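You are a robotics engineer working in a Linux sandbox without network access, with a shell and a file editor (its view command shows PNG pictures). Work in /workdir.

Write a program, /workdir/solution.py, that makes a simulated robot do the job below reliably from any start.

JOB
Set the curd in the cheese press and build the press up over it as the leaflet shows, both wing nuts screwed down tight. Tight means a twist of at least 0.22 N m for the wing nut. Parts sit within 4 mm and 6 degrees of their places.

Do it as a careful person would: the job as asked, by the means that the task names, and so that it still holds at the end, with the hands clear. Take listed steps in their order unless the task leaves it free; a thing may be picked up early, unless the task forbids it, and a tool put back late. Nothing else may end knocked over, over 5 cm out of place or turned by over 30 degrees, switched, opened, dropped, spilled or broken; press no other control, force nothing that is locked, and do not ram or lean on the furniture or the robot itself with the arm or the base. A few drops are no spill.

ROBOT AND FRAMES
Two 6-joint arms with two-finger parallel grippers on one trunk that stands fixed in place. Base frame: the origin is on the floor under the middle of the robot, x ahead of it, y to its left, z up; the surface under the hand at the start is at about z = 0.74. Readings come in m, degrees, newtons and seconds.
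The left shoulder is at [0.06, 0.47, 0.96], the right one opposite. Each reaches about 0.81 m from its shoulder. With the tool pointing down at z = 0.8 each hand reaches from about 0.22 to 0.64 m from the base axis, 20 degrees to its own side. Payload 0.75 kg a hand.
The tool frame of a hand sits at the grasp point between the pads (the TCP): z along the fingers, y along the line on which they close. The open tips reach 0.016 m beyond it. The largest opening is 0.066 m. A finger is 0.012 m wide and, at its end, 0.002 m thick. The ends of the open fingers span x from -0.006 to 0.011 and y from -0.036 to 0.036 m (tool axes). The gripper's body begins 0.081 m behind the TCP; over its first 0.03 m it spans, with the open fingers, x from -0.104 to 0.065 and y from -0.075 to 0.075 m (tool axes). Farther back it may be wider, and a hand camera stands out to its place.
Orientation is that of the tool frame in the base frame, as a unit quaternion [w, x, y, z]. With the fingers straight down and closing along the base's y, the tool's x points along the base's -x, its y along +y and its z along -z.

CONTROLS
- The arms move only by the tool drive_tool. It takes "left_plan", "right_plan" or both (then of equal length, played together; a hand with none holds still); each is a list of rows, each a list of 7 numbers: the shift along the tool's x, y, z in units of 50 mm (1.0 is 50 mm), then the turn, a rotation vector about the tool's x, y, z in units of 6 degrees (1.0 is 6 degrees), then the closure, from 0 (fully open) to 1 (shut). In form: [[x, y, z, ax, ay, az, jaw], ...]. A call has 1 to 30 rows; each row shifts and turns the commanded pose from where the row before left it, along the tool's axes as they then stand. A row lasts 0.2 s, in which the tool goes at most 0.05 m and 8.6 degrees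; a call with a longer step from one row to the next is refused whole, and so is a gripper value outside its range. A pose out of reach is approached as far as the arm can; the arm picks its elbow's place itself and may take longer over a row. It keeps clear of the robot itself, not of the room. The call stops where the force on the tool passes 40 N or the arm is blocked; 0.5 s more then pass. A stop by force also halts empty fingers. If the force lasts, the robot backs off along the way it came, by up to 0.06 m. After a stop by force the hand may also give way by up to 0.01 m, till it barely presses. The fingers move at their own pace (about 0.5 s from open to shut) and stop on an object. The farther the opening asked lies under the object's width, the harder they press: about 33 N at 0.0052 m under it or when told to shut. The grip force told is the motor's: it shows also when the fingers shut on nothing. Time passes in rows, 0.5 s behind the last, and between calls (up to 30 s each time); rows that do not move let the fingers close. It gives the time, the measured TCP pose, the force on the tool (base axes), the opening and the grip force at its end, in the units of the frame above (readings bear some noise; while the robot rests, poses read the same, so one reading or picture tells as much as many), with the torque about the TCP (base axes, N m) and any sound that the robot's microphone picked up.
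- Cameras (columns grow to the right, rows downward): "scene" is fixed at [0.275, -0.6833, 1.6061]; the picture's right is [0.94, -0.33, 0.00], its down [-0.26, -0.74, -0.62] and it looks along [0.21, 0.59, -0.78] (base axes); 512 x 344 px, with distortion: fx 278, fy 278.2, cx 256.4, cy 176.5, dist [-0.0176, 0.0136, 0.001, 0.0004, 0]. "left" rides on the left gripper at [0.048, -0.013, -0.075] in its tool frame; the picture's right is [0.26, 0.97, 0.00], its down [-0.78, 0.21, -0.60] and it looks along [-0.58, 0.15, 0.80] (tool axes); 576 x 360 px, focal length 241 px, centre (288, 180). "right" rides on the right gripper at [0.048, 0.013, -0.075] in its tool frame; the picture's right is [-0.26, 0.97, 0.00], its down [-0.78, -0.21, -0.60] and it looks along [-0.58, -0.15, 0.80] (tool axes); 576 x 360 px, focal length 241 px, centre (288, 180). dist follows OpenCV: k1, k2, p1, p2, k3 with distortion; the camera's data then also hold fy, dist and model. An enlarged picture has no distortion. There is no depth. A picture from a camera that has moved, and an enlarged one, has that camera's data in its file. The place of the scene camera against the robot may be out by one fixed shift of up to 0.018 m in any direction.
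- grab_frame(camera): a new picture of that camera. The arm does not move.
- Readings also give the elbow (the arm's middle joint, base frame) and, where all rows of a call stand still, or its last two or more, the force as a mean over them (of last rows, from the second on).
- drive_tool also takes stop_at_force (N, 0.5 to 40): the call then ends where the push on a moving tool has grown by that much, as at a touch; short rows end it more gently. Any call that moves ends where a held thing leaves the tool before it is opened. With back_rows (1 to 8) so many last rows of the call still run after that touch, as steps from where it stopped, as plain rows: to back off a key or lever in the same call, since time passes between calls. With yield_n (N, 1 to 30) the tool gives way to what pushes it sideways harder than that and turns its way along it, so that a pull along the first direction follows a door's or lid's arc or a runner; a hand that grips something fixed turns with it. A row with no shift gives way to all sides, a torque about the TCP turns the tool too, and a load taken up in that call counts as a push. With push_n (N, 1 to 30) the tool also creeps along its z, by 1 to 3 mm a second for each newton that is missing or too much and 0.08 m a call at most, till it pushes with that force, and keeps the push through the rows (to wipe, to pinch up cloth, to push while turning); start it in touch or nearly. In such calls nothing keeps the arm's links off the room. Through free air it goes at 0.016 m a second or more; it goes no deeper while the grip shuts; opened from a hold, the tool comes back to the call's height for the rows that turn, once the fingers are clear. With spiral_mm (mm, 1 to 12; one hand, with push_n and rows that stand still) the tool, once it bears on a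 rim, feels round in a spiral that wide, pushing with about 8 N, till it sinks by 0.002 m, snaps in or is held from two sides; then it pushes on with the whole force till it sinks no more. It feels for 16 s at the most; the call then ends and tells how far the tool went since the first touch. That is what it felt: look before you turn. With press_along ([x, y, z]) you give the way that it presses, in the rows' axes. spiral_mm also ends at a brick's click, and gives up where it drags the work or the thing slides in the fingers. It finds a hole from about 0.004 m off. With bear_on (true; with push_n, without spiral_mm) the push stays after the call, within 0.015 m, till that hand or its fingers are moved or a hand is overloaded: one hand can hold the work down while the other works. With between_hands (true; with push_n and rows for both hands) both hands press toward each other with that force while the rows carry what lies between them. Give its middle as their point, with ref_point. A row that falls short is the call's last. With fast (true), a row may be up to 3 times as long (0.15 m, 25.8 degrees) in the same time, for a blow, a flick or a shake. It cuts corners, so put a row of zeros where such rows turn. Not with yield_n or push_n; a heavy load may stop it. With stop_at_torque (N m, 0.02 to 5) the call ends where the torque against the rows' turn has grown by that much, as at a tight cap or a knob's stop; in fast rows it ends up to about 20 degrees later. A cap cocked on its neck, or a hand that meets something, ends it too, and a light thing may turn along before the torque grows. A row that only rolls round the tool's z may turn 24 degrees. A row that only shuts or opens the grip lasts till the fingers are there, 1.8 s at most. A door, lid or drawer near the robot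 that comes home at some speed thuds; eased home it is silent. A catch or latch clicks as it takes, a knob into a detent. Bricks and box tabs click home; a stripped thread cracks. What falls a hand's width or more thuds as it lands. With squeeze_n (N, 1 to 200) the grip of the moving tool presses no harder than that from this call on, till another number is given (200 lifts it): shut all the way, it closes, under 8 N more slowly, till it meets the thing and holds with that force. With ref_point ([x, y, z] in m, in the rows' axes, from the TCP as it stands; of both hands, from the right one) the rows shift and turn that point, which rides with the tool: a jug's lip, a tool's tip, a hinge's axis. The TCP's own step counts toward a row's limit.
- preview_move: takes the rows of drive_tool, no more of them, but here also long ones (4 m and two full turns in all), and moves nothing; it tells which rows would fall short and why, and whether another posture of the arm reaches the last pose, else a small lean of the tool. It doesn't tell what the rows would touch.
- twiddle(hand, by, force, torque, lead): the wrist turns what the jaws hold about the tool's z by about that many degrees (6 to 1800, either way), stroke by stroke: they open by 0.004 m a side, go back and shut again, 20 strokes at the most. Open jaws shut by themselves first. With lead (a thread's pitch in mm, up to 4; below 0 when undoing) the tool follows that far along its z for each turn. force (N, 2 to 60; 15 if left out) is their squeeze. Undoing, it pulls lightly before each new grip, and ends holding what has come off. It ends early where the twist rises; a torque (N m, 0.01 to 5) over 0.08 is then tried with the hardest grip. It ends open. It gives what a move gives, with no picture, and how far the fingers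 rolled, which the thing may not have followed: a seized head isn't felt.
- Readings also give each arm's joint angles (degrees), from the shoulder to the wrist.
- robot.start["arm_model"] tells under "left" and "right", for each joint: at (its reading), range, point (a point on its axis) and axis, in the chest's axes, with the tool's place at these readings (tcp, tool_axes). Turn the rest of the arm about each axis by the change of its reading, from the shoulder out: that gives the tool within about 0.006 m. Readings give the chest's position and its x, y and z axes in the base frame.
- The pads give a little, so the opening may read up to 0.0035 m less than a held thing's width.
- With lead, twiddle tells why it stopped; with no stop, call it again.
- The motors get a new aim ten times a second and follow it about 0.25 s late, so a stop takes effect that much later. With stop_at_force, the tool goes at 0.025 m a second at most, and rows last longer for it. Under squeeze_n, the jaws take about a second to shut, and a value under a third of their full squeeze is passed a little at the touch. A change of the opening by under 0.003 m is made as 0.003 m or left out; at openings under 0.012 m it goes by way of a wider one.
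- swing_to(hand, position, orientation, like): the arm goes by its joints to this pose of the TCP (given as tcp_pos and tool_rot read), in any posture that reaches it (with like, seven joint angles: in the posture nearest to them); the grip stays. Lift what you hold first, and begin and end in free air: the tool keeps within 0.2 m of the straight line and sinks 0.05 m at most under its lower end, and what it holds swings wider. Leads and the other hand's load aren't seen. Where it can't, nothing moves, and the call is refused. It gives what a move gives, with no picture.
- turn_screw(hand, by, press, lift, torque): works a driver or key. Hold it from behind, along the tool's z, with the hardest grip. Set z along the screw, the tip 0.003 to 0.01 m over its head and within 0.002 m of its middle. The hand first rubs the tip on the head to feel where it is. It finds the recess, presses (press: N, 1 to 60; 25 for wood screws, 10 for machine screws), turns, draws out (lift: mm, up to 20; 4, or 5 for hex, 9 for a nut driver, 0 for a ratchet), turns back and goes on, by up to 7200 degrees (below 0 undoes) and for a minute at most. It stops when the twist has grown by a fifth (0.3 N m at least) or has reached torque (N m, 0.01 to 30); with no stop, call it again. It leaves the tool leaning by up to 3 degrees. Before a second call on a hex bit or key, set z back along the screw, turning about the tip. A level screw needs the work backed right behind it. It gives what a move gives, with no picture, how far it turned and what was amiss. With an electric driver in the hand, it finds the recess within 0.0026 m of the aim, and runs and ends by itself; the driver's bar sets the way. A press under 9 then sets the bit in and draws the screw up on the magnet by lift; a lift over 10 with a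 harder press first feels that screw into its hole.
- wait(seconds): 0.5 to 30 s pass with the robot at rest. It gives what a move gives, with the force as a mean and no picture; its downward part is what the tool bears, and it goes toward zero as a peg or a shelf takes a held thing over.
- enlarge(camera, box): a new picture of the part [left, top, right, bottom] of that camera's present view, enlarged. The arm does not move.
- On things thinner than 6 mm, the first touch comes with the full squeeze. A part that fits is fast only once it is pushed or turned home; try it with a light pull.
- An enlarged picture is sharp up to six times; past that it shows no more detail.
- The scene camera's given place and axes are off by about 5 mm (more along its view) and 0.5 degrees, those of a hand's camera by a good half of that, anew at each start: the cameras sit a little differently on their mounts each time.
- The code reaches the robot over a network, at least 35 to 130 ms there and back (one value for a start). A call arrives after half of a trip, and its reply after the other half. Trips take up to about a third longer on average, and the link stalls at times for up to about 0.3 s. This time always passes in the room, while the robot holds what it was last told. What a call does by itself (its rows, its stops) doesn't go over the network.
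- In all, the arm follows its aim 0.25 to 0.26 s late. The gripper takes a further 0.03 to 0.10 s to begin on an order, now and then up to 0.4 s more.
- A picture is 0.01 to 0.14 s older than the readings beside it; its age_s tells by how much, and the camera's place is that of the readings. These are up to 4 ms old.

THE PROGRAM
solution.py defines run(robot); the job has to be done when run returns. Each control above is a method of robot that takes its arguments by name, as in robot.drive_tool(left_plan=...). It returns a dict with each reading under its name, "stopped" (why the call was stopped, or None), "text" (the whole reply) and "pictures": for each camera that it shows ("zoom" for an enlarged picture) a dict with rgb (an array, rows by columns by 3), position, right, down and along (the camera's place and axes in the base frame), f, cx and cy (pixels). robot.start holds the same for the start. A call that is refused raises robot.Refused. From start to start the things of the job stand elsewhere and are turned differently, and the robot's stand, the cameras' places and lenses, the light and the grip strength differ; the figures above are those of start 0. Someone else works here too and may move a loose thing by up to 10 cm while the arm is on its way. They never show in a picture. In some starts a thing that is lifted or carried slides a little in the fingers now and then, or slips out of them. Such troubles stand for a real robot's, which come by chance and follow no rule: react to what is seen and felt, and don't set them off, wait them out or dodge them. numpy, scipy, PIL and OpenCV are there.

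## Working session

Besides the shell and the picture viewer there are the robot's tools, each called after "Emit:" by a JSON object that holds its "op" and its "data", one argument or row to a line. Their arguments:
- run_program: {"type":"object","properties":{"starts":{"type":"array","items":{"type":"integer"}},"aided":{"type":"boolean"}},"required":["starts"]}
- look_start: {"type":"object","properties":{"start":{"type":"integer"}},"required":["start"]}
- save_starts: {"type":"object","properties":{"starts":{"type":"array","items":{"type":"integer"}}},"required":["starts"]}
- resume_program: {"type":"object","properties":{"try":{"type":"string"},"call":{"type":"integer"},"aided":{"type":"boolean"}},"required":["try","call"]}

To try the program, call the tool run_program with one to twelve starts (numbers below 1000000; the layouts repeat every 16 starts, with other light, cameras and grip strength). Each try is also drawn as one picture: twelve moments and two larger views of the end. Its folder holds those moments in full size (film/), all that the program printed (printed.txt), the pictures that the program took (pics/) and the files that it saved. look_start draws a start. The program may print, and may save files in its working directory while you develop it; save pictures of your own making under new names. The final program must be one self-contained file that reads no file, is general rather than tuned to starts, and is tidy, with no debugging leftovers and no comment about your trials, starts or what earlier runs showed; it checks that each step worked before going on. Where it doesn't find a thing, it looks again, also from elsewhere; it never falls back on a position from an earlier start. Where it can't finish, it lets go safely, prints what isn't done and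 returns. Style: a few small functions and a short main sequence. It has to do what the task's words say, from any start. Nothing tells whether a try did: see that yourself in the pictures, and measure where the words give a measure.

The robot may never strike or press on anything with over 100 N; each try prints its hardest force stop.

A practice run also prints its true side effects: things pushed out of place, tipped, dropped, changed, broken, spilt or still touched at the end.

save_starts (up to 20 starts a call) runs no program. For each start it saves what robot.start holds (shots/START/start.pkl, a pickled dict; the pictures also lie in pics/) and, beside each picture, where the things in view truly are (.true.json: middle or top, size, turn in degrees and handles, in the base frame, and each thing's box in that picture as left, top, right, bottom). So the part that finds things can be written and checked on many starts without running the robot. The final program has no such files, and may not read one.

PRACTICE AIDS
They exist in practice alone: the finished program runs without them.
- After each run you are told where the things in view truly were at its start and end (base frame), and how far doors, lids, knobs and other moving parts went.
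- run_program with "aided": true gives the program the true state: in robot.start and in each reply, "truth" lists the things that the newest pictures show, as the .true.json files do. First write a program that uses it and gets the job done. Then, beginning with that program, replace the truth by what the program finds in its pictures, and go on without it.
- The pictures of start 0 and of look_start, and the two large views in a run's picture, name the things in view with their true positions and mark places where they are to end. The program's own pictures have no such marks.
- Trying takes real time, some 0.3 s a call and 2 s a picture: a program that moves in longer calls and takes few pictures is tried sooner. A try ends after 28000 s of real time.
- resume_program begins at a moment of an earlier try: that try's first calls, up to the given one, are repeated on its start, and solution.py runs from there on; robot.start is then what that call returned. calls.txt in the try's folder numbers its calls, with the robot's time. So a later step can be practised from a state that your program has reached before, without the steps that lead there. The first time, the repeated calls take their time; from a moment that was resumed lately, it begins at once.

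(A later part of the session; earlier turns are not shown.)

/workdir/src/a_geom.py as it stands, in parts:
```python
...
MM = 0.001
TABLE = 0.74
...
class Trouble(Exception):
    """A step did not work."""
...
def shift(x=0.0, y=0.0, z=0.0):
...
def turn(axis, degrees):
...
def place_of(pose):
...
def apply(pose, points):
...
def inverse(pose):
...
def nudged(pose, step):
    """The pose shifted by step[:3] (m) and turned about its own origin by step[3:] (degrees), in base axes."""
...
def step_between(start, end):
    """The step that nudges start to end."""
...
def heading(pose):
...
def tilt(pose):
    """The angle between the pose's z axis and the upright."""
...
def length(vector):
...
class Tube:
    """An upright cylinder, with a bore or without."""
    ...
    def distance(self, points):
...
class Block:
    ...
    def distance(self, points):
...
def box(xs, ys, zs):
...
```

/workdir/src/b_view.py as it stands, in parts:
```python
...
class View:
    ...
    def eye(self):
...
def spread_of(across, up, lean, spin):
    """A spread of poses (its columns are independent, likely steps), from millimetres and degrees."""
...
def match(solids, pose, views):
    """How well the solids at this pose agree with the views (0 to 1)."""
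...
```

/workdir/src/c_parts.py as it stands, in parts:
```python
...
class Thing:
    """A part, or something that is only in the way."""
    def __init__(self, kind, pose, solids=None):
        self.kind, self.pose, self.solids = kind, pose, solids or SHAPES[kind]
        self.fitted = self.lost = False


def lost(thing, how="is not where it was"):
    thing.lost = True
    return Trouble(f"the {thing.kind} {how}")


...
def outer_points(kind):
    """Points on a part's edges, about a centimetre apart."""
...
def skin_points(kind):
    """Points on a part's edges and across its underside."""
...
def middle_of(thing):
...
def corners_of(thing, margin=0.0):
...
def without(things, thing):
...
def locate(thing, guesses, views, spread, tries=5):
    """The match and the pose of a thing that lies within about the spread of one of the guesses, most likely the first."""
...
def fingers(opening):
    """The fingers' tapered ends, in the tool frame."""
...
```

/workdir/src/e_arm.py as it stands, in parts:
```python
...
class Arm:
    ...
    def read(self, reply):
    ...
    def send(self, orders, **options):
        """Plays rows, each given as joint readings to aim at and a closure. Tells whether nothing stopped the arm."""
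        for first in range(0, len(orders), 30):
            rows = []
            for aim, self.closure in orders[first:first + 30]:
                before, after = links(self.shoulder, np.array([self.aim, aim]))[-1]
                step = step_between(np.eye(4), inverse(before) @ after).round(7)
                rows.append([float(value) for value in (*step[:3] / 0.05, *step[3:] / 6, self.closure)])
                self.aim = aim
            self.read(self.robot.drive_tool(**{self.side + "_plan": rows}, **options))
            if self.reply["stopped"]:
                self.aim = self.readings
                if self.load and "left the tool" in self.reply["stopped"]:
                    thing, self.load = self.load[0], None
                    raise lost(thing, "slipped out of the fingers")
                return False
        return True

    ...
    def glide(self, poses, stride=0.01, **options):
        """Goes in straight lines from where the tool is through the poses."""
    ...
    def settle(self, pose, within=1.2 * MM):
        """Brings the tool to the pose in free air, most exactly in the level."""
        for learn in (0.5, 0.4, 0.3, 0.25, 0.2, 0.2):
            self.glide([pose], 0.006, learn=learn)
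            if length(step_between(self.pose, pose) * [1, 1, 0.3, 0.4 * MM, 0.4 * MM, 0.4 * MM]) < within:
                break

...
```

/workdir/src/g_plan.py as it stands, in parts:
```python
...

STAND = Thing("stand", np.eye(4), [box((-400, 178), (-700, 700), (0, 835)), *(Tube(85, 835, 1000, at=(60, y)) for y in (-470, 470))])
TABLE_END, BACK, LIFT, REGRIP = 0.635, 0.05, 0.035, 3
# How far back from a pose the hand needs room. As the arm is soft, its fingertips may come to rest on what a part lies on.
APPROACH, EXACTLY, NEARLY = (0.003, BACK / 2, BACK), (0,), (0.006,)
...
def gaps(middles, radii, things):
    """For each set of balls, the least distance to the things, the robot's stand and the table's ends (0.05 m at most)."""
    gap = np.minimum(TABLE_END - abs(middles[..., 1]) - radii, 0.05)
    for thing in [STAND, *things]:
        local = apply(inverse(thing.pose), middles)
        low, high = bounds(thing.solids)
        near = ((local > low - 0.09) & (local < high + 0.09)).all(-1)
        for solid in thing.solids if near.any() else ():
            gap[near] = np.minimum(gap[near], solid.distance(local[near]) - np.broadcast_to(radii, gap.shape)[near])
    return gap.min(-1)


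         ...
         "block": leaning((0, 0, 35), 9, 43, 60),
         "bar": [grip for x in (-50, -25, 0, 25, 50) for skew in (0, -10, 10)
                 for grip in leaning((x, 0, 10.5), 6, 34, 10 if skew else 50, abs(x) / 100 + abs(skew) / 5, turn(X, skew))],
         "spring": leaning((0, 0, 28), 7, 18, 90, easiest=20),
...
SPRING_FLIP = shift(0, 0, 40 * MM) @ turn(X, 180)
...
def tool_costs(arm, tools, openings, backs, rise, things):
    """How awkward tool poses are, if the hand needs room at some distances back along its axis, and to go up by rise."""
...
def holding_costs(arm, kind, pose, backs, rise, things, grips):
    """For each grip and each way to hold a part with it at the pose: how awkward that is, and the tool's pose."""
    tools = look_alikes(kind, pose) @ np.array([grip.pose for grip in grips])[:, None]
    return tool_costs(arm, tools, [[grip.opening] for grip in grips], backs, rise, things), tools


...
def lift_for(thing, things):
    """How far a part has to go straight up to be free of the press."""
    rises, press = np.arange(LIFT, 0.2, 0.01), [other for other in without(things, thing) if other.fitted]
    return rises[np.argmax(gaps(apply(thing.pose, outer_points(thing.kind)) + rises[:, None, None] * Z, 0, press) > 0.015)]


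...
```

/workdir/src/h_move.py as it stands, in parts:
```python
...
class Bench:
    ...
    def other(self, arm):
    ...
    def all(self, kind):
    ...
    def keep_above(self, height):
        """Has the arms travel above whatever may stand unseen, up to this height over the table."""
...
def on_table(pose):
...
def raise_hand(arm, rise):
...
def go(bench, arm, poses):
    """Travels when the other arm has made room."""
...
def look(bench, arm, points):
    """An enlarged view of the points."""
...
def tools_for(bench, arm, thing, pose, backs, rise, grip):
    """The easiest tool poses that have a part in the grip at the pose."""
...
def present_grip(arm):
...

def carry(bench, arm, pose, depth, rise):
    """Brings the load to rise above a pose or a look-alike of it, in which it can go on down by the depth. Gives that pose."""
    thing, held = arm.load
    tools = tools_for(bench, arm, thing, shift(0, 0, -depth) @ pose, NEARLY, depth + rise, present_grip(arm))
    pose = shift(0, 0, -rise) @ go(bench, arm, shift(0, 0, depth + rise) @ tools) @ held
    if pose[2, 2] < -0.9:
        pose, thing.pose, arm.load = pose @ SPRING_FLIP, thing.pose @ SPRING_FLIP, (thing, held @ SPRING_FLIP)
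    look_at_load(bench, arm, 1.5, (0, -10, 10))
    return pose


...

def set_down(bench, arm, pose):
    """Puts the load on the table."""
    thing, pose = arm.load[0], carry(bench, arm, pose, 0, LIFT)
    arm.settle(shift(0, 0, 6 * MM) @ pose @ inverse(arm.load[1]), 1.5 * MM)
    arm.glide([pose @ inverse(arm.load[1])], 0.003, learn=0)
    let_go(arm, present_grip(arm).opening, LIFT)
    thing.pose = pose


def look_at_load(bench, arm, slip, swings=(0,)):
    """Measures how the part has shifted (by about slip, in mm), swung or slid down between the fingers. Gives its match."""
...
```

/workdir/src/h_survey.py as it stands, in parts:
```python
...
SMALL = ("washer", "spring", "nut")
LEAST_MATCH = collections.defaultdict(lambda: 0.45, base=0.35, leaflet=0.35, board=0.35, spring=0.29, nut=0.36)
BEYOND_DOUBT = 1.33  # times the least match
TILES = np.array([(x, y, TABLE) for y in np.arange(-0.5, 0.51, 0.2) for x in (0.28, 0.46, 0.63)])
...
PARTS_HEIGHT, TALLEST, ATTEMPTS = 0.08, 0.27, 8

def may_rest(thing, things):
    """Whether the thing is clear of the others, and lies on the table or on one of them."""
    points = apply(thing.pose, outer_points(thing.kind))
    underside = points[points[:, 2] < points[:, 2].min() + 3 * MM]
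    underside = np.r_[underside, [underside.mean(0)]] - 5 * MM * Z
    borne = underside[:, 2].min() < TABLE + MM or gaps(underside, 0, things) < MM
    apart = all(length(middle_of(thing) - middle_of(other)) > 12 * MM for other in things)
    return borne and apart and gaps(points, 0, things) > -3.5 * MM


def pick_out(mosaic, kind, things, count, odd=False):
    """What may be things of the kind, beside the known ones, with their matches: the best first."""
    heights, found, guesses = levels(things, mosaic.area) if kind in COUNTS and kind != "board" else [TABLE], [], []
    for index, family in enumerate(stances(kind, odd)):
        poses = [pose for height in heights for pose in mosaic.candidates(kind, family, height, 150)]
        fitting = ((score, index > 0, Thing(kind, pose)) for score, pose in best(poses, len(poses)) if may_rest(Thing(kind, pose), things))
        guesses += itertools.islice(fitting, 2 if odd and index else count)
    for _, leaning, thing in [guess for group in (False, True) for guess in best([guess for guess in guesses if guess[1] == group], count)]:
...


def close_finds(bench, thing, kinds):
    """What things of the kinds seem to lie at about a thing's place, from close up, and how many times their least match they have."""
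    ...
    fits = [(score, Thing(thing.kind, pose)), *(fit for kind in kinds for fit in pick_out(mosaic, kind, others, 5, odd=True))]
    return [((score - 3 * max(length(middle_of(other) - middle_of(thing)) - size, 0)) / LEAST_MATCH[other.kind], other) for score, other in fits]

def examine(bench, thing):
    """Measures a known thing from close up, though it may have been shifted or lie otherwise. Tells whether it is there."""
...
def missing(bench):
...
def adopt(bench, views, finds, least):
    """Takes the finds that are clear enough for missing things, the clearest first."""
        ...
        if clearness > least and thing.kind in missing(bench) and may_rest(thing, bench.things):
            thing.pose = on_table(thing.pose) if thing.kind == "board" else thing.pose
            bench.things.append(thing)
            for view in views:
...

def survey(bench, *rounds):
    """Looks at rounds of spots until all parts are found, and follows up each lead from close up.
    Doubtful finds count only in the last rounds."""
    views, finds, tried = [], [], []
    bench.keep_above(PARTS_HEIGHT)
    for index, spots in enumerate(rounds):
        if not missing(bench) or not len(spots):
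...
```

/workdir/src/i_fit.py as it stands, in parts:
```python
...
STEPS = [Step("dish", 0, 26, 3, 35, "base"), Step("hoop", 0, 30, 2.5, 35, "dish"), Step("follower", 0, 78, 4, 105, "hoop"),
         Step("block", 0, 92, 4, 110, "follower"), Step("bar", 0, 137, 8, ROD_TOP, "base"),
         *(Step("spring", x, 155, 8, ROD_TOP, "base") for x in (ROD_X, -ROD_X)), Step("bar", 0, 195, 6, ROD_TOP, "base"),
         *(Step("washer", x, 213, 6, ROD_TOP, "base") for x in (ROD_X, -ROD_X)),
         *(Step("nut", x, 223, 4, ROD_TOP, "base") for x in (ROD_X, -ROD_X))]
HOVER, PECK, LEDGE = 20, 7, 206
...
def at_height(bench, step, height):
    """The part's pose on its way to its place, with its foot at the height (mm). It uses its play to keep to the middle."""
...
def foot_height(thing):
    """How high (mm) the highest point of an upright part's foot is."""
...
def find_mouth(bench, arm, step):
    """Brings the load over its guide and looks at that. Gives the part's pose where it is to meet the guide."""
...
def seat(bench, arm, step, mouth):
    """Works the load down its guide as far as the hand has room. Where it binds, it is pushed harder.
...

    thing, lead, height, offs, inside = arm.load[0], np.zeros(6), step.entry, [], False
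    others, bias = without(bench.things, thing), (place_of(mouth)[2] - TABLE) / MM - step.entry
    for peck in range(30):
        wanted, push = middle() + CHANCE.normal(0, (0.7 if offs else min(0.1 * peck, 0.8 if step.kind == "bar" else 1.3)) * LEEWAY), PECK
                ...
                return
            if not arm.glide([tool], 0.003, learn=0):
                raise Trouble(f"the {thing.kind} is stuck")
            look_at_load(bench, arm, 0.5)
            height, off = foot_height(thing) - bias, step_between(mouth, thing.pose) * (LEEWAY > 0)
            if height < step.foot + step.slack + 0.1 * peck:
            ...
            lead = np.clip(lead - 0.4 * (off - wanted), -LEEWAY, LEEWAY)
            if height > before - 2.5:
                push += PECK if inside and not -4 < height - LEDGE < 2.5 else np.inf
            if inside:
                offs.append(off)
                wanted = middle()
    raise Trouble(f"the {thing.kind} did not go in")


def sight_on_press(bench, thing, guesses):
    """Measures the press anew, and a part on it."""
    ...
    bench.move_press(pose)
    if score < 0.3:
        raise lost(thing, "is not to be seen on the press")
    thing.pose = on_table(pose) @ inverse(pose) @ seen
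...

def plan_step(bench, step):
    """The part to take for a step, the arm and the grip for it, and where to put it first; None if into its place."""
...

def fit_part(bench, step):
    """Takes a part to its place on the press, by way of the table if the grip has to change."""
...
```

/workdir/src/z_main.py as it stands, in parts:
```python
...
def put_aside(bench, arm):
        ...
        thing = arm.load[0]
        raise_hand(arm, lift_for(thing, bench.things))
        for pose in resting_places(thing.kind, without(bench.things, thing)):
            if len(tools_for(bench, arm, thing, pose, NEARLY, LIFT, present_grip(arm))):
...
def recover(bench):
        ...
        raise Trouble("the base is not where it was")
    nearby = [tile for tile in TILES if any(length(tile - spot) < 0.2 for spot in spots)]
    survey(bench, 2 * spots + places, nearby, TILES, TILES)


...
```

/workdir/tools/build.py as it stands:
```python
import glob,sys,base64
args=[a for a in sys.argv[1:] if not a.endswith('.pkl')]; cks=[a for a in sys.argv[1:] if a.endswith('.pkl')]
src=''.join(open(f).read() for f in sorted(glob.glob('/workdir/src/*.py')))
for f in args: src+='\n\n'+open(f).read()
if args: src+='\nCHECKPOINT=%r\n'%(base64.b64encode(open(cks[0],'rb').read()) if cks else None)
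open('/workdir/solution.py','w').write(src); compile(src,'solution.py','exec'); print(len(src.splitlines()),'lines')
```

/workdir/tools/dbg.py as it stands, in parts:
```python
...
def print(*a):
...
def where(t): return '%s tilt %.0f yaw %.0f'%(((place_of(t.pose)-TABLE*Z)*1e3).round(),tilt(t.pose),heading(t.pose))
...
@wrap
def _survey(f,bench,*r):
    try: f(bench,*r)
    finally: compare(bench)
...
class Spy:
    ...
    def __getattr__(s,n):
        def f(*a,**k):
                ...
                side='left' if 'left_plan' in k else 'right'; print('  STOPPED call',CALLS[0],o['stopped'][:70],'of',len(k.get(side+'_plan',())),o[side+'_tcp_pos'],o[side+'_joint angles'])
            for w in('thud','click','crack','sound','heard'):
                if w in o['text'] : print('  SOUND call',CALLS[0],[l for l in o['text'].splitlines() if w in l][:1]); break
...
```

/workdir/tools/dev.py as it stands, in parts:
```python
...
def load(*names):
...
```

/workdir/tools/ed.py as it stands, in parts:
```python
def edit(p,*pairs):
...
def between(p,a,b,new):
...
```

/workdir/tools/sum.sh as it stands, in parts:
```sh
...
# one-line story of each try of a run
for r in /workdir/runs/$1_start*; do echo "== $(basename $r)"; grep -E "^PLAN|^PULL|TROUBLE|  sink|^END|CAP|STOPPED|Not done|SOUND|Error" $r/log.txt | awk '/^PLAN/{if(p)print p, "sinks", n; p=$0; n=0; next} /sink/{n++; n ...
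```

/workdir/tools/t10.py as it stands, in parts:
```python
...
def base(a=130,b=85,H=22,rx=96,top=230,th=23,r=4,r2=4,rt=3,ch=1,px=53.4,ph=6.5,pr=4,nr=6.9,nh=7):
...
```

View /workdir/pics/m.png

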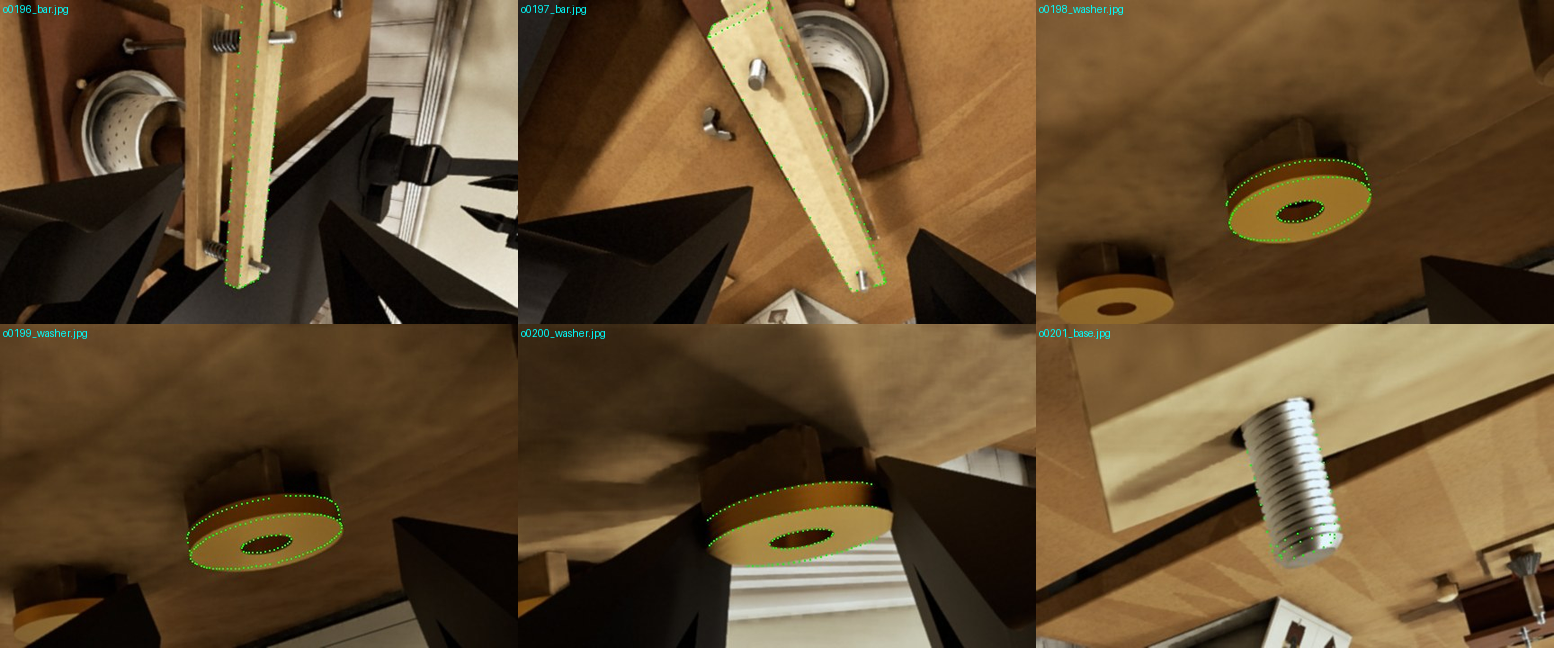

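```bash
cd /workdir; cp -r src src_old35
python3 - <<'E'
import re,glob,collections,numpy as np
S=collections.defaultdict(list); C=collections.defaultdict(list); T=collections.defaultdict(list)
for f in glob.glob('runs/035_*/log.txt'):
    L=open(f).read().splitlines()
    for i,l in enumerate(L):
        if l.startswith('  sighted'):
            m=re.match(r'  o\d+ (\w+) match (\S+)',L[i-1]); S[m[1]].append(float(m[2]))
        m=re.match(r"  close \w+ .*-> \['(\w+) (\S+) ",l)
        if m: C[m[1]].append(float(m[2]))
        if l.startswith('PLAN'):
            for k in (1,2):
                m=re.match(r'  o\d+ (\w+) match (\S+)',L[i+k])
                if m: T[m[1]].append(float(m[2]))
for n,D in (('sighted',S),('close',C),('take',T)):
    print(n)
    for k,v in D.items(): print('  ',k,len(v),np.percentile(v,[0,5,25,50,100]).round(2), sorted(v)[:8] if n=='close' else '')
E
cat tools/t7.py; cat tools/ed.py; grep -h -m3 -i "reach" runs/035_start41/*.txt | cut -c1-400 | head
```

```text
sighted
   dish 6 [0.74 0.75 0.78 0.8  0.85] 
   hoop 6 [0.75 0.76 0.78 0.78 0.84] 
   follower 6 [0.6  0.6  0.62 0.64 0.65] 
   block 6 [0.67 0.68 0.7  0.74 0.81] 
   bar 10 [0.64 0.68 0.74 0.77 0.83] 
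   spring 10 [0.4  0.4  0.44 0.46 0.54] 
   washer 8 [0.66 0.69 0.76 0.78 0.84] 
   nut 28 [0.38 0.49 0.52 0.56 0.63] 
close
   board 6 [1.72 1.73 1.77 1.78 1.83] [1.72, 1.77, 1.78, 1.78, 1.79, 1.83]
   dish 8 [1.6  1.64 1.75 1.78 1.84] [1.6, 1.7, 1.77, 1.78, 1.79, 1.81, 1.82, 1.84]
   hoop 6 [1.76 1.76 1.78 1.79 1.83] [1.76, 1.77, 1.79, 1.79, 1.82, 1.83]
   follower 6 [1.71 1.71 1.72 1.76 1.81] [1.71, 1.72, 1.73, 1.8, 1.8, 1.81]
   bar 30 [0.39 0.66 0.99 1.85 1.99] [0.39, 0.61, 0.72, 0.77, 0.79, 0.93, 0.93, 0.95]
   block 14 [0.56 0.57 0.71 1.06 1.53] [0.56, 0.57, 0.67, 0.71, 0.71, 0.73, 0.84, 1.28]
   washer 11 [0.49 0.55 1.48 1.8  1.96] [0.49, 0.61, 1.36, 1.61, 1.69, 1.8, 1.84, 1.84]
   spring 21 [0.47 0.49 0.62 1.63 1.95] [0.47, 0.49, 0.54, 0.55, 0.57, 0.62, 1.08, 1.15]
   nut 36 [0.11 0.29 0.69 1.54 1.92] [0.11, 0.19, 0.32, 0.33, 0.44, 0.46, 0.46, 0.64]
   base 28 [1.04 1.57 1.76 1.85 1.97] [1.04, 1.57, 1.57, 1.61, 1.65, 1.71, 1.74, 1.76]
take
   dish 14 [0.01 0.12 0.8  0.82 0.87] 
   hoop 12 [0.76 0.76 0.77 0.78 0.85] 
   follower 12 [0.63 0.66 0.7  0.72 0.79] 
   block 13 [0.34 0.45 0.57 0.73 0.82] 
   bar 45 [0.05 0.46 0.76 0.78 0.85] 
   spring 22 [0.33 0.37 0.44 0.49 0.65] 
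   washer 19 [0.03 0.39 0.71 0.78 0.89] 
   nut 38 [0.22 0.33 0.5  0.6  0.76] 
# offline planner check: python3 tools/t7.py N...
from fake import *
load(); exec(open('/workdir/tools/aid.py').read())
class V:
    def __init__(s): s.screens=[]; s.camera=np.eye(4)
    def of(s,t): return s
def examine(bench,thing): views_of(bench,thing); return True
Arm.view=lambda s,p=None:V(); locate=lambda thing,guesses,*a,**k:(1,guesses[0])
_take=take; _seat=seat; _find=find_mouth
def take(bench,arm,t,grip):
    global line
    line+='%s%d'%(arm.side[0].upper(),round(180-tilt(grip.pose))); og=arm.grip
    def gr(o,**k): robot.width=grip.width-.001 if o==0 else None; og(o,**k)
    arm.grip=gr
    try: _take(bench,arm,t,grip)
    finally: del arm.grip
    line+='(e%d) '%arm.angles[2]
def find_mouth(bench,arm,step):
    global line
    m=_find(bench,arm,step); line+='[e%d] '%arm.angles[2]; return m
def check_seat(bench,thing,step):
    views_of(bench,thing,bench.base); thing.pose=at_height(bench,step,step.foot); thing.fitted=True
play=lambda a:np.zeros(6)
def setup(n,move=None):
    global robot
    robot=Fake(n,globals()); bench=Bench(robot); bench.keep_above(TALLEST); withdraw(bench); bench.keep_above(0)
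    bench.things=true_things(truth(n)); bench.base=bench.all('base')[0]; bench.base.fitted=True; bench.base.pose=on_table(bench.base.pose)
    return bench
if __name__=='__main__':
  for n in map(int,sys.argv[1:]):
    t0=time.time(); line=f'{n}: '; bench=setup(n)
    line+='far %.3f '%farther_rod(bench.base.pose)
    for step in STEPS:
        c=[t for t in bench.things if t.kind==step.kind and not t.fitted]
        if not c: continue
        line+=step.kind+':'; robot.width=None
        try:
            fit_part(bench,step); p=bench.base.pose; bring_within_reach(bench)
            if p is not bench.base.pose: line+='PULL(%.3f %.3f %.0f) '%(*place_of(bench.base.pose)[:2],heading(bench.base.pose))
        except ZeroDivisionError: pass
        except Trouble as e:
            line+='X(%s) '%str(e)[-22:]; c[0].fitted=True; c[0].pose=at_height(bench,step,step.foot)
            for t in c: t.lost=False
            for arm in bench.arms: arm.load=None; arm.__dict__.pop('grip',None)
            withdraw(bench)
    for x in(ROD_X,-ROD_X):
        r=spanner_arm(bench.arms,apply(bench.base.pose,np.array([x,0,223])*MM)); line+='span:%s '%(r and (r[0].side[0],r[1]),)
    print(line,robot.calls,robot.rows,round(time.time()-t0),flush=True)
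def edit(p,*pairs):
    p='/workdir/'+p; s=open(p).read()
    for a,b in pairs:
        assert a in s,(p,a); s=s.replace(a,b)
    open(p,'w').write(s)
def between(p,a,b,new):
    p='/workdir/'+p; s=open(p).read(); i=s.index(a); j=s.index(b,i+1) if b else len(s); open(p,'w').write(s[:i]+new+s[j:])
```

```bash
cd /workdir; cat > /tmp/e1.py <<'E'
import sys; sys.path.insert(0,'/workdir/tools')
from ed import *
edit('src/c_parts.py',
('''        self.fitted = self.lost = False
''','''        self.fitted, self.lost, self.margin = False, False, 0.0
'''),
('''def lost(thing, how''','''# The robot keeps its arms somewhat away from its own stand.
STAND = Thing("stand", np.eye(4), [box((-400, 178), (-700, 700), (0, 835)), *(Tube(85, 835, 1000, at=(60, y)) for y in (-470, 470))])
STAND.margin = 0.012


def lost(thing, how'''))
edit('src/e_arm.py',
('''            if self.reply["stopped"]:
                self.aim = self.readings
                if self.load and "left the tool" in self.reply["stopped"]:
''','''            if self.reply["stopped"] or "out of reach" in self.reply["text"]:
                self.aim = self.readings
                STAND.margin += 3 * MM * ("robot's body" in self.reply["text"])
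                if self.load and "left the tool" in (self.reply["stopped"] or ""):
'''),
('''            self.glide([pose], 0.006, learn=learn)
            if length(step_between(self.pose, pose) * [1, 1, 0.3, 0.4 * MM, 0.4 * MM, 0.4 * MM]) < within:
''','''            went = self.glide([pose], 0.006, learn=learn)
            if not went or length(step_between(self.pose, pose) * [1, 1, 0.3, 0.4 * MM, 0.4 * MM, 0.4 * MM]) < within:
'''))
edit('src/g_plan.py',
('''STAND = Thing("stand", np.eye(4), [box((-400, 178), (-700, 700), (0, 835)), *(Tube(85, 835, 1000, at=(60, y)) for y in (-470, 470))])
''',''),
('solid.distance(local[near]) - np.broadcast_to(radii, gap.shape)[near])','solid.distance(local[near]) - np.broadcast_to(radii + thing.margin, gap.shape)[near])'),
('for skew in (0, -10, 10)\n','for skew in (0, -10, 10, -20, 20)\n'),
('abs(x) / 100 + abs(skew) / 5','abs(x) / 50 + abs(skew) / 5'),
('''    return tool_costs(arm, tools, [[grip.opening] for grip in grips], backs, rise, things), tools
''','''    costs = tool_costs(arm, tools, [[grip.opening] for grip in grips], backs, rise, things)
    if kind == "washer" and 0.012 < pose[2, 3] - TABLE < 0.02:  # Shut across its corners, the fingers would pinch the holder.
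        board = next(thing for thing in things if thing.kind == "board")
        across = abs((tools[..., :3, 1] @ board.pose[:3, :2]).prod(-1))
        costs += np.where(across < 0.37, 3 * across, np.inf)
    return costs, tools
'''),
('gaps(apply(thing.pose, outer_points(thing.kind)) + rises','gaps(apply(thing.pose, skin_points(thing.kind)) + rises'))
between('src/h_move.py','def carry(','def set_down(','''def right_side_up(arm):
    """Takes a spring that is held upside down to be the right way up."""
    thing, held = arm.load
    if thing.pose[2, 2] < -0.9:
        thing.pose, arm.load = thing.pose @ SPRING_FLIP, (thing, held @ SPRING_FLIP)


def carry(bench, arm, pose, depth, rise):
    """Brings the load to rise above a pose or a look-alike of it, in which it can go on down by the depth. Gives that pose."""
    tools = tools_for(bench, arm, arm.load[0], shift(0, 0, -depth) @ pose, NEARLY, depth + rise, present_grip(arm))
    tool = go(bench, arm, shift(0, 0, depth + rise) @ tools)
    right_side_up(arm)
    pose = shift(0, 0, -rise) @ tool @ arm.load[1]
    look_at_load(bench, arm, 1.5, (0, -10, 10))
    return pose


def take(bench, arm, thing, grip):
    """Grips a part, after a last look at it."""
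    tools = tools_for(bench, arm, thing, thing.pose, APPROACH, lift_for(thing, bench.things), grip)
    arm.grip(grip.opening)
    tool = go(bench, arm, tools @ shift(0, 0, -BACK)) @ shift(0, 0, BACK)
    for back in (0.02, 0.012):
        score, pose = locate(thing, [thing.pose], [look(bench, arm, corners_of(thing, 0.012))], spread_of(3, 0.7, 0.5, 4))
        if score < 0.8 * LEAST_MATCH[thing.kind]:
            raise lost(thing)
        if thing.kind not in ("bar", "nut"):
            pose = pose @ turn(Z, -step_between(np.eye(4), inverse(thing.pose) @ pose)[5])
        tool, thing.pose = pose @ inverse(thing.pose) @ tool, pose
        arm.settle(tool @ shift(0, 0, -back), 1.5 * MM)
    if not arm.glide([tool @ shift(0, 0, MM)], 0.006, learn=0):
        raise lost(thing, "cannot be reached")
    off = step_between(np.eye(4), inverse(tool) @ arm.pose) * [1, 0, 1, 0, 1, 0]
    arm.grip(0, squeeze_n=200)
    if abs(arm.opening - grip.width + 1.5 * MM) > 3.5 * MM:
        let_go(arm, grip.opening, LIFT)
        raise lost(thing, "was missed by the fingers")
    arm.load = thing, inverse(grip.pose @ nudged(np.eye(4), off))
    thing.pose = arm.pose @ arm.load[1]


def lift(bench, arm):
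    """Lifts the load clear of what it lay on."""
    goal = shift(0, 0, lift_for(arm.load[0], bench.things) + 0.005) @ arm.pose
    for _ in range(3):
        if arm.glide([goal]) and place_of(goal - arm.pose)[2] < 0.012:
            return
    raise Trouble(f"the {arm.load[0].kind} does not come free")


def let_go(arm, opening, rise):
    arm.load = None
    arm.grip(opening)
    raise_hand(arm, rise)


''')
between('src/h_survey.py','LEAST_MATCH =','BEYOND_DOUBT','LEAST_MATCH = collections.defaultdict(lambda: 0.45, base=0.35, leaflet=0.35, board=0.35, bar=0.55, spring=0.29, nut=0.36)\n')
between('src/h_survey.py','def may_rest','def pick_out','''def may_rest(thing, things):
    """Whether the thing is clear of the others, and lies on the table or on one of them."""
    lowered = apply(thing.pose, np.r_[skin_points(thing.kind), [0 * Z]]) - 5 * MM * Z
    borne = lowered[:, 2].min() < TABLE + MM or gaps(lowered, 0, things) < MM
    apart = all(length(middle_of(thing) - middle_of(other)) > 12 * MM for other in things if other.kind != "base")
    return borne and apart and gaps(apply(thing.pose, outer_points(thing.kind)), 0, things) > -3.5 * MM


''')
edit('src/h_survey.py',
('''def survey(bench, *rounds):
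    """Looks at rounds of spots until all parts are found, and follows up each lead from close up.
    Doubtful finds count only in the last rounds."""
    views, finds, tried = [], [], []
    bench.keep_above(PARTS_HEIGHT)
''','''def survey(bench, *rounds, hunches=()):
    """Looks at the hunches and then at rounds of spots until all parts are found, and follows up each lead from close up.
    Doubtful finds count only in the last rounds."""
    views, finds, tried = [], [], []
    bench.keep_above(PARTS_HEIGHT)
    for thing in (thing for thing in hunches if thing.kind in missing(bench)):
        finds += close_finds(bench, thing, [thing.kind])
        adopt(bench, views, finds, BEYOND_DOUBT)
'''))
edit('src/i_fit.py',
('''    thing, lead, height, offs, inside = arm.load[0], np.zeros(6), step.entry, [], False
    others, bias = without(bench.things, thing), (place_of(mouth)[2] - TABLE) / MM - step.entry
''','''    thing, lead, offs, bias = arm.load[0], np.zeros(6), [], (place_of(mouth)[2] - TABLE) / MM - step.entry
    others, height = without(bench.things, thing), min(foot_height(thing), step.entry)
    inside = height < step.entry
'''),
('''            if not arm.glide([tool], 0.003, learn=0):
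                raise Trouble(f"the {thing.kind} is stuck")
            look_at_load(bench, arm, 0.5)
''','''            stuck = not arm.glide([tool], 0.003, learn=0)
            look_at_load(bench, arm, 0.5)
'''),
('''            if height > before - 2.5:
                push += PECK if inside and not -4 < height - LEDGE < 2.5 else np.inf
''','''            if stuck or height > before - 2.5:
                push += PECK if inside and not stuck and not -4 < height - LEDGE < 2.5 else np.inf
'''),
('''    raise Trouble(f"the {thing.kind} did not go in")
''','''    if not inside:
        raise Trouble(f"the {thing.kind} did not go in")


def release(bench, arm, rise):
    """Lets go of a part on its guide. The fingers open as wide as there is room for, so that it sinks freely."""
    others, openings = without(bench.things, arm.load[0]), np.minimum(arm.opening + np.array([0.03, 0.02]), 0.066)
    roomy = np.isfinite(tool_costs(arm, np.array([arm.pose] * 2), openings + 6 * MM, EXACTLY, rise, others))
    let_go(arm, max([*openings[roomy], present_grip(arm).opening]), rise)
'''),
('    if score < 0.3:\n        raise lost(thing, "is not to be seen on the press")','    if score < max(0.9 * LEAST_MATCH[thing.kind], 0.3):\n        raise lost(thing, "is not to be seen on the press")'))
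between('src/i_fit.py','def check_seat','def plan_step','''def on_guide(bench, step, thing, height):
    """Whether a part is upright on the step's guide, with its foot below the height (mm)."""
    off = length(place_of(thing.pose - at_height(bench, step, 0))[:2])
    return off < 4 * MM and tilt(thing.pose) < 12 and step.foot - 6 < foot_height(thing) < height


def sits(bench, step, thing):
    return on_guide(bench, step, thing, step.foot + step.slack + 0.5)


def upright(thing, height):
    """The part's pose if it stood upright where it is, with its foot at the height (mm)."""
    return shift(*place_of(thing.pose)[:2], TABLE + height * MM) @ turn(Z, heading(thing.pose))


def check_seat(bench, thing, step):
    """Makes sure that a part that has been let go sits in its place."""
    heights = np.r_[np.arange(step.foot, foot_height(thing) + 5, 8), foot_height(thing)]
    over = at_height(bench, step, 0) @ turn(Z, heading(thing.pose) - heading(bench.base.pose))
    thing.pose, thing.lost = shift(0, 0, step.foot * MM) @ over, False
    sight_on_press(bench, thing, np.array([shift(0, 0, height * MM) @ over for height in heights]))
    if not sits(bench, step, thing):
        raise Trouble(f"the {thing.kind} does not sit in its place")
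    thing.pose, thing.fitted = upright(thing, step.foot), True


''')
between('src/i_fit.py','def fit_part',None,'''def put_on(bench, arm, step, mouth):
    """Puts the load on its guide and sees that it sits. It may also get there by slipping out of the fingers."""
    thing = arm.load[0]
    try:
        seat(bench, arm, step, mouth)
        release(bench, arm, max(step.entry + HOVER - foot_height(thing), HOVER) * MM)
    except Trouble:
        if arm.load:
            raise
        let_go(arm, arm.opening + 0.012, (step.entry + HOVER - foot_height(thing)) * MM)
    check_seat(bench, thing, step)


def fit_part(bench, step):
    """Takes a part to its place on the press, by way of the table if the grip has to change."""
    for thing in bench.all(step.kind):
        if not thing.fitted and sits(bench, step, thing):
            return check_seat(bench, thing, step)
    for _ in range(5):
        thing, arm, grip, stopover = plan_step(bench, step)
        begun = on_guide(bench, step, thing, step.entry - 8)
        take(bench, arm, thing, grip)
        if begun and stopover is None:
            right_side_up(arm)
            return put_on(bench, arm, step, upright(thing, step.entry))
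        lift(bench, arm)
        if stopover is None:
            return put_on(bench, arm, step, find_mouth(bench, arm, step))
        set_down(bench, arm, stopover)
        if not examine(bench, thing):
            raise lost(thing)
    raise Trouble(f"the {step.kind} does not come to lie so that it can be taken to its place")
''')
edit('src/z_main.py',
('''        raise_hand(arm, lift_for(thing, bench.things))
''','''        lift(bench, arm)
'''),
('''    nearby = [tile for tile in TILES if any(length(tile - spot) < 0.2 for spot in spots)]
    survey(bench, 2 * spots + places, nearby, TILES, TILES)
''','''    for board in bench.all("board"):
        examine(bench, board)
    step = STEPS[min(sum(thing.fitted for thing in bench.things), len(STEPS)) - 1]
    hunches = [Thing(step.kind, at_height(bench, step, height)) for height in sorted({step.foot, max(min(step.entry, LEDGE), step.foot)})
               if any(length(place - place_of(at_height(bench, step, step.entry))) < 0.12 for place in places)]
    nearby = [tile for tile in TILES if any(length(tile - spot) < 0.2 for spot in spots)]
    survey(bench, 2 * spots + places, nearby, TILES, TILES, hunches=hunches)
'''))
edit('tools/dbg.py',('def _survey(f,bench,*r):\n    try: f(bench,*r)','def _survey(f,bench,*r,**k):\n    try: f(bench,*r,**k)'),
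("            for w in('thud'","            if 'out of reach' in o['text']: print('  SHORT call',CALLS[0],[l for l in o['text'].splitlines() if 'out of reach' in l][0][:300])\n            for w in('thud'"))
edit('tools/sum.sh',('STOPPED|Not done','STOPPED|SHORT|Not done'))
E
python3 /tmp/e1.py; cat tools/fake.py | head -50
```

```text
# kinematic stand-in: no physics, no pictures
from dev import *
from lay import truth
class Fake:
    Refused=RuntimeError
    def __init__(s,n,G):
        s.G=G; s.start=pickle.load(open(f'/workdir/shots/{n%16}/start.pkl','rb')); s.r=dict(s.start); s.r['stopped']=None; s.r['text']=''; s.calls=0; s.rows=0; s.width=None; s.T={}
        for k in('left','right'):
            T=G['shift'](*s.r[k+'_tcp_pos']); T[:3,:3]=G['Rotation'].from_quat(np.roll(s.r[k+'_tool_rot'],-1)).as_matrix(); s.T[k]=T
    def drive_tool(s,left_plan=None,right_plan=None,**k):
        G=s.G; s.calls+=1
        for side,plan in(('left',left_plan),('right',right_plan)):
            if not plan: continue
            assert len(plan)<=30
            for r in plan:
                r=np.array(r,float); s.rows+=1
                assert np.linalg.norm(r[:3])<=1 and (np.linalg.norm(r[3:6])*6<=8.6 or (abs(r[5])<=4 and np.abs(r[3:5]).max()<1e-9)),r
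                s.T[side]=s.T[side]@G['shift'](*r[:3]*.05)@G['turn'](r[3:6]*6,1)
            s.r[side+'_tcp_pos']=s.T[side][:3,3]; s.r[side+'_tool_rot']=np.roll(G['Rotation'].from_matrix(s.T[side][:3,:3]).as_quat(),1)
            s.r[side+'_opening']=max(.066*(1-r[6]),s.width or 0)
        return dict(s.r)
```

```bash
cd /workdir; cat > /tmp/e2.py <<'E'
import sys; sys.path.insert(0,'/workdir/tools')
from ed import *
between('src/h_move.py','def lift(','def let_go','''def lift(bench, arm):
    """Lifts the load clear of what it lay on."""
    thing, goal = arm.load[0], shift(0, 0, lift_for(arm.load[0], bench.things) + 0.005) @ arm.pose
    if not any(arm.glide([goal]) and place_of(goal - arm.pose)[2] < 0.012 for _ in range(3)):
        let_go(arm, present_grip(arm).opening, LIFT)
        raise lost(thing, "does not come free")


''')
edit('src/z_main.py',('''        lift(bench, arm)
''','''        raise_hand(arm, lift_for(thing, bench.things))
'''),
('''    for board in bench.all("board"):
        examine(bench, board)
''','''    for board in bench.all("board"):
        if any(length(place - middle_of(board)) < 0.2 for place in places):
            examine(bench, board)
'''))
edit('src/h_survey.py',('''            thing.pose = on_table(thing.pose) if thing.kind == "board" else thing.pose
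''',''),
('''    return [((score - 3 * max(''','''    for _, board in fits if thing.kind == "board" else ():
        board.pose = on_table(board.pose)
    return [((score - 3 * max('''))
E
python3 /tmp/e2.py; cd tools; export OMP_NUM_THREADS=1; (timeout 560 python3 t7.py 0 1 2 3 4 5 6 7 > /tmp/a.txt 2>&1 & timeout 560 python3 t7.py 9 8 10 11 12 13 14 15 > /tmp/b.txt 2>&1; wait); cat /tmp/a.txt /tmp/b.txt
```

```text
0: far 0.554 dish:L0(e111) [e43] hoop:L30(e43) [e55] follower:L20(e75) [e39] block:R10(e64) [e46] bar:R20(e113) [e40] spring:R0(e41) [e42] spring:R40(e54) [e43] bar:R10(e135) R20(e107) [e43] washer:R0(e78) [e47] washer:R40(e73) [e47] nut:R50(e110) [e98] nut:R74(e44) R50(e75) [e59] span:('r', 0) span:('l', 4)  286 2248 39
1: far 0.550 dish:L10(e93) [e41] hoop:L20(e31) [e41] follower:L20(e100) [e34] block:L20(e131) [e31] bar:R20(e120) R10(e68) [e46] spring:R20(e41) [e42] spring:R30(e36) [e49] bar:R10(e128) [e46] washer:R0(e96) [e61] washer:R20(e91) [e36] nut:R80(e115) [e74] nut:R40(e108) [e64] span:('r', 0) span:('l', 4)  275 2209 37
2: far 0.552 dish:L0(e108) [e42] hoop:L10(e82) [e38] follower:L20(e103) [e42] block:L20(e108) [e40] bar:R40(e103) [e51] spring:L40(e46) [e49] spring:R20(e48) [e41] bar:R40(e90) [e41] washer:R40(e80) [e33] washer:R10(e104) [e37] nut:R70(e47) [e56] nut:R90(e124) R40(e88) [e78] span:('l', 0) span:('r', 4)  283 2312 41
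3: far 0.521 dish:L0(e108) [e57] hoop:L0(e45) [e59] follower:L0(e78) [e38] block:L0(e126) [e36] bar:R30(e88) [e45] spring:R20(e50) [e44] spring:L0(e80) [e47] bar:R30(e133) [e45] washer:R0(e80) [e33] washer:R40(e87) [e27] nut:R70(e44) [e53] nut:R90(e53) R50(e78) [e45] span:('r', 0) span:('l', 0)  270 2180 38
4: far 0.517 dish:L0(e101) [e64] hoop:L30(e30) [e64] follower:L10(e44) [e64] block:L0(e120) [e48] bar:R30(e85) [e47] spring:R10(e84) [e41] spring:L50(e39) [e61] bar:R30(e105) [e47] washer:R0(e45) [e36] washer:R40(e53) [e29] nut:R40(e62) [e42] nut:R94(e28) R50(e72) [e46] span:('r', 0) span:('l', 0)  275 2292 43
5: far 0.537 dish:L0(e108) [e42] hoop:L0(e50) [e46] follower:L10(e90) [e42] block:L10(e132) [e40] bar:R40(e129) [e50] spring:R10(e69) [e38] spring:L0(e68) [e35] bar:R30(e97) [e37] washer:R10(e94) [e44] washer:R40(e60) [e27] nut:R50(e102) [e89] nut:R80(e58) [e48] span:('r', 0) span:('l', 0)  257 2164 39
6: far 0.530 dish:L0(e105) [e44] hoop:L10(e73) [e43] follower:L20(e88) [e48] block:L20(e126) [e46] bar:R20(e97) [e40] spring:R10(e94) [e41] bar:R20(e111) [e35] washer:R0(e84) [e39] washer:R40(e88) [e44] nut:R40(e104) [e42] nut:R80(e34) [e39] span:('r', 0) span:('l', 0)  233 1922 33
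7: far 0.587 dish:L0(e109) [e44] hoop:L40(e37) [e74] follower:L10(e108) [e41] block:L10(e133) [e39] bar:L20(e36) [e44] spring:R30(e55) [e49] spring:R40(e51) L10(e70) [e47] bar:R40(e121) [e35] washer:R20(e81) [e40] washer:R0(e51) L0(e57) [e35] nut:R40(e77) [e69] span:('r', 15) span:('l', 0)  268 2123 37
9: far 0.560 dish:L10(e98) [e42] hoop:L20(e59) [e42] follower:L20(e108) [e32] block:L30(e47) [e35] bar:R0(e131) [e50] spring:R10(e98) [e63] spring:R20(e51) [e41] bar:R10(e138) R0(e127) [e50] washer:R0(e102) [e76] washer:R20(e103) [e49] nut:R80(e130) [e87] nut:R60(e102) [e45] span:('r', 0) span:('l', 8)  269 2025 37
8: far 0.563 dish:L0(e103) [e52] hoop:L40(e30) [e69] follower:L20(e46) [e63] block:L10(e121) [e47] bar:R40(e110) [e40] spring:R20(e48) [e42] spring:L0(e90) [e39] bar:R40(e80) [e40] washer:R20(e89) [e50] washer:R50(e71) [e29] nut:R50(e109) [e44] nut:R90(e41) R50(e72) [e25] span:('r', 8) span:('l', 0)  274 2235 34
10: far 0.509 dish:L0(e106) [e59] hoop:L40(e34) [e78] follower:L0(e116) [e33] block:L10(e55) [e50] bar:R20(e100) [e49] spring:R0(e49) [e53] spring:R40(e66) [e39] bar:R20(e130) [e49] washer:R0(e86) [e57] washer:R40(e65) [e45] nut:R50(e80) [e58] nut:R110(e36) R40(e122) [e43] span:('r', 0) span:('l', 0)  271 2105 26
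11: far 0.507 dish:L10(e84) [e40] hoop:L20(e53) [e42] follower:L30(e100) [e39] block:L30(e60) [e37] bar:R0(e119) [e55] spring:R0(e50) [e35] bar:R0(e136) [e55] washer:R0(e87) [e41] washer:R0(e90) [e61] nut:R40(e73) [e46] nut:R50(e96) [e52] span:('r', 0) span:('r', 0)  230 1852 17
12: far 0.722 dish:L20(e97) [e46] hoop:L20(e54) [e36] follower:L30(e78) [e39] PULL(0.424 0.241 -40) block:L0(e71) [e81] bar:R0(e72) L0(e42) [e68] spring:R20(e74) L10(e49) [e44] bar:R0(e123) L10(e49) [e78] washer:R0(e79) R0(e84) L0(e44) [e31] washer:L0(e49) [e92] nut:R50(e70) L10(e59) [e47] nut:L60(e85) [e87] span:('l', 0) span:('l', 0)  334 2598 50
13: far 0.509 dish:L0(e108) [e43] hoop:L20(e43) [e61] follower:L10(e48) [e38] block:L10(e129) [e36] bar:R20(e91) [e47] spring:L20(e45) [e41] spring:R10(e63) [e41] bar:R20(e114) [e47] washer:R30(e73) [e38] washer:R0(e70) [e52] nut:L50(e53) [e51] span:('l', 0) span:('r', 0)  244 1944 28
14: far 0.676 dish:L0(e121) [e51] hoop:L20(e85) [e40] PULL(0.461 0.036 -18) follower:L10(e79) [e37] PULL(0.421 0.239 -58) block:L0(e137) [e81] bar:R0(e102) L0(e49) [e68] spring:L10(e71) [e48] spring:L10(e81) [e79] bar:R20(e108) L0(e75) [e68] washer:R0(e73) R60(e86) [e27] washer:L0(e57) [e90] nut:R90(e49) R80(e89) [e36] nut:L50(e94) [e81] span:('l', 0) span:('l', 0)  366 2861 59
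15: far 0.563 dish:L0(e102) [e42] hoop:L40(e34) [e60] follower:L20(e56) [e36] block:L20(e94) [e34] bar:R40(e71) [e44] spring:R40(e32) [e77] spring:L20(e57) [e41] bar:R40(e87) [e44] washer:R10(e77) [e37] washer:R50(e63) [e38] nut:R50(e111) [e85] nut:R90(e70) R50(e72) [e36] span:('r', 4) span:('l', 8)  273 2170 31
```

```bash
cd /workdir; python3 tools/build.py tools/dbg.py; python3 -c "import ast;ast.parse(open('solution.py').read())"
```

```text
2055 lines
```

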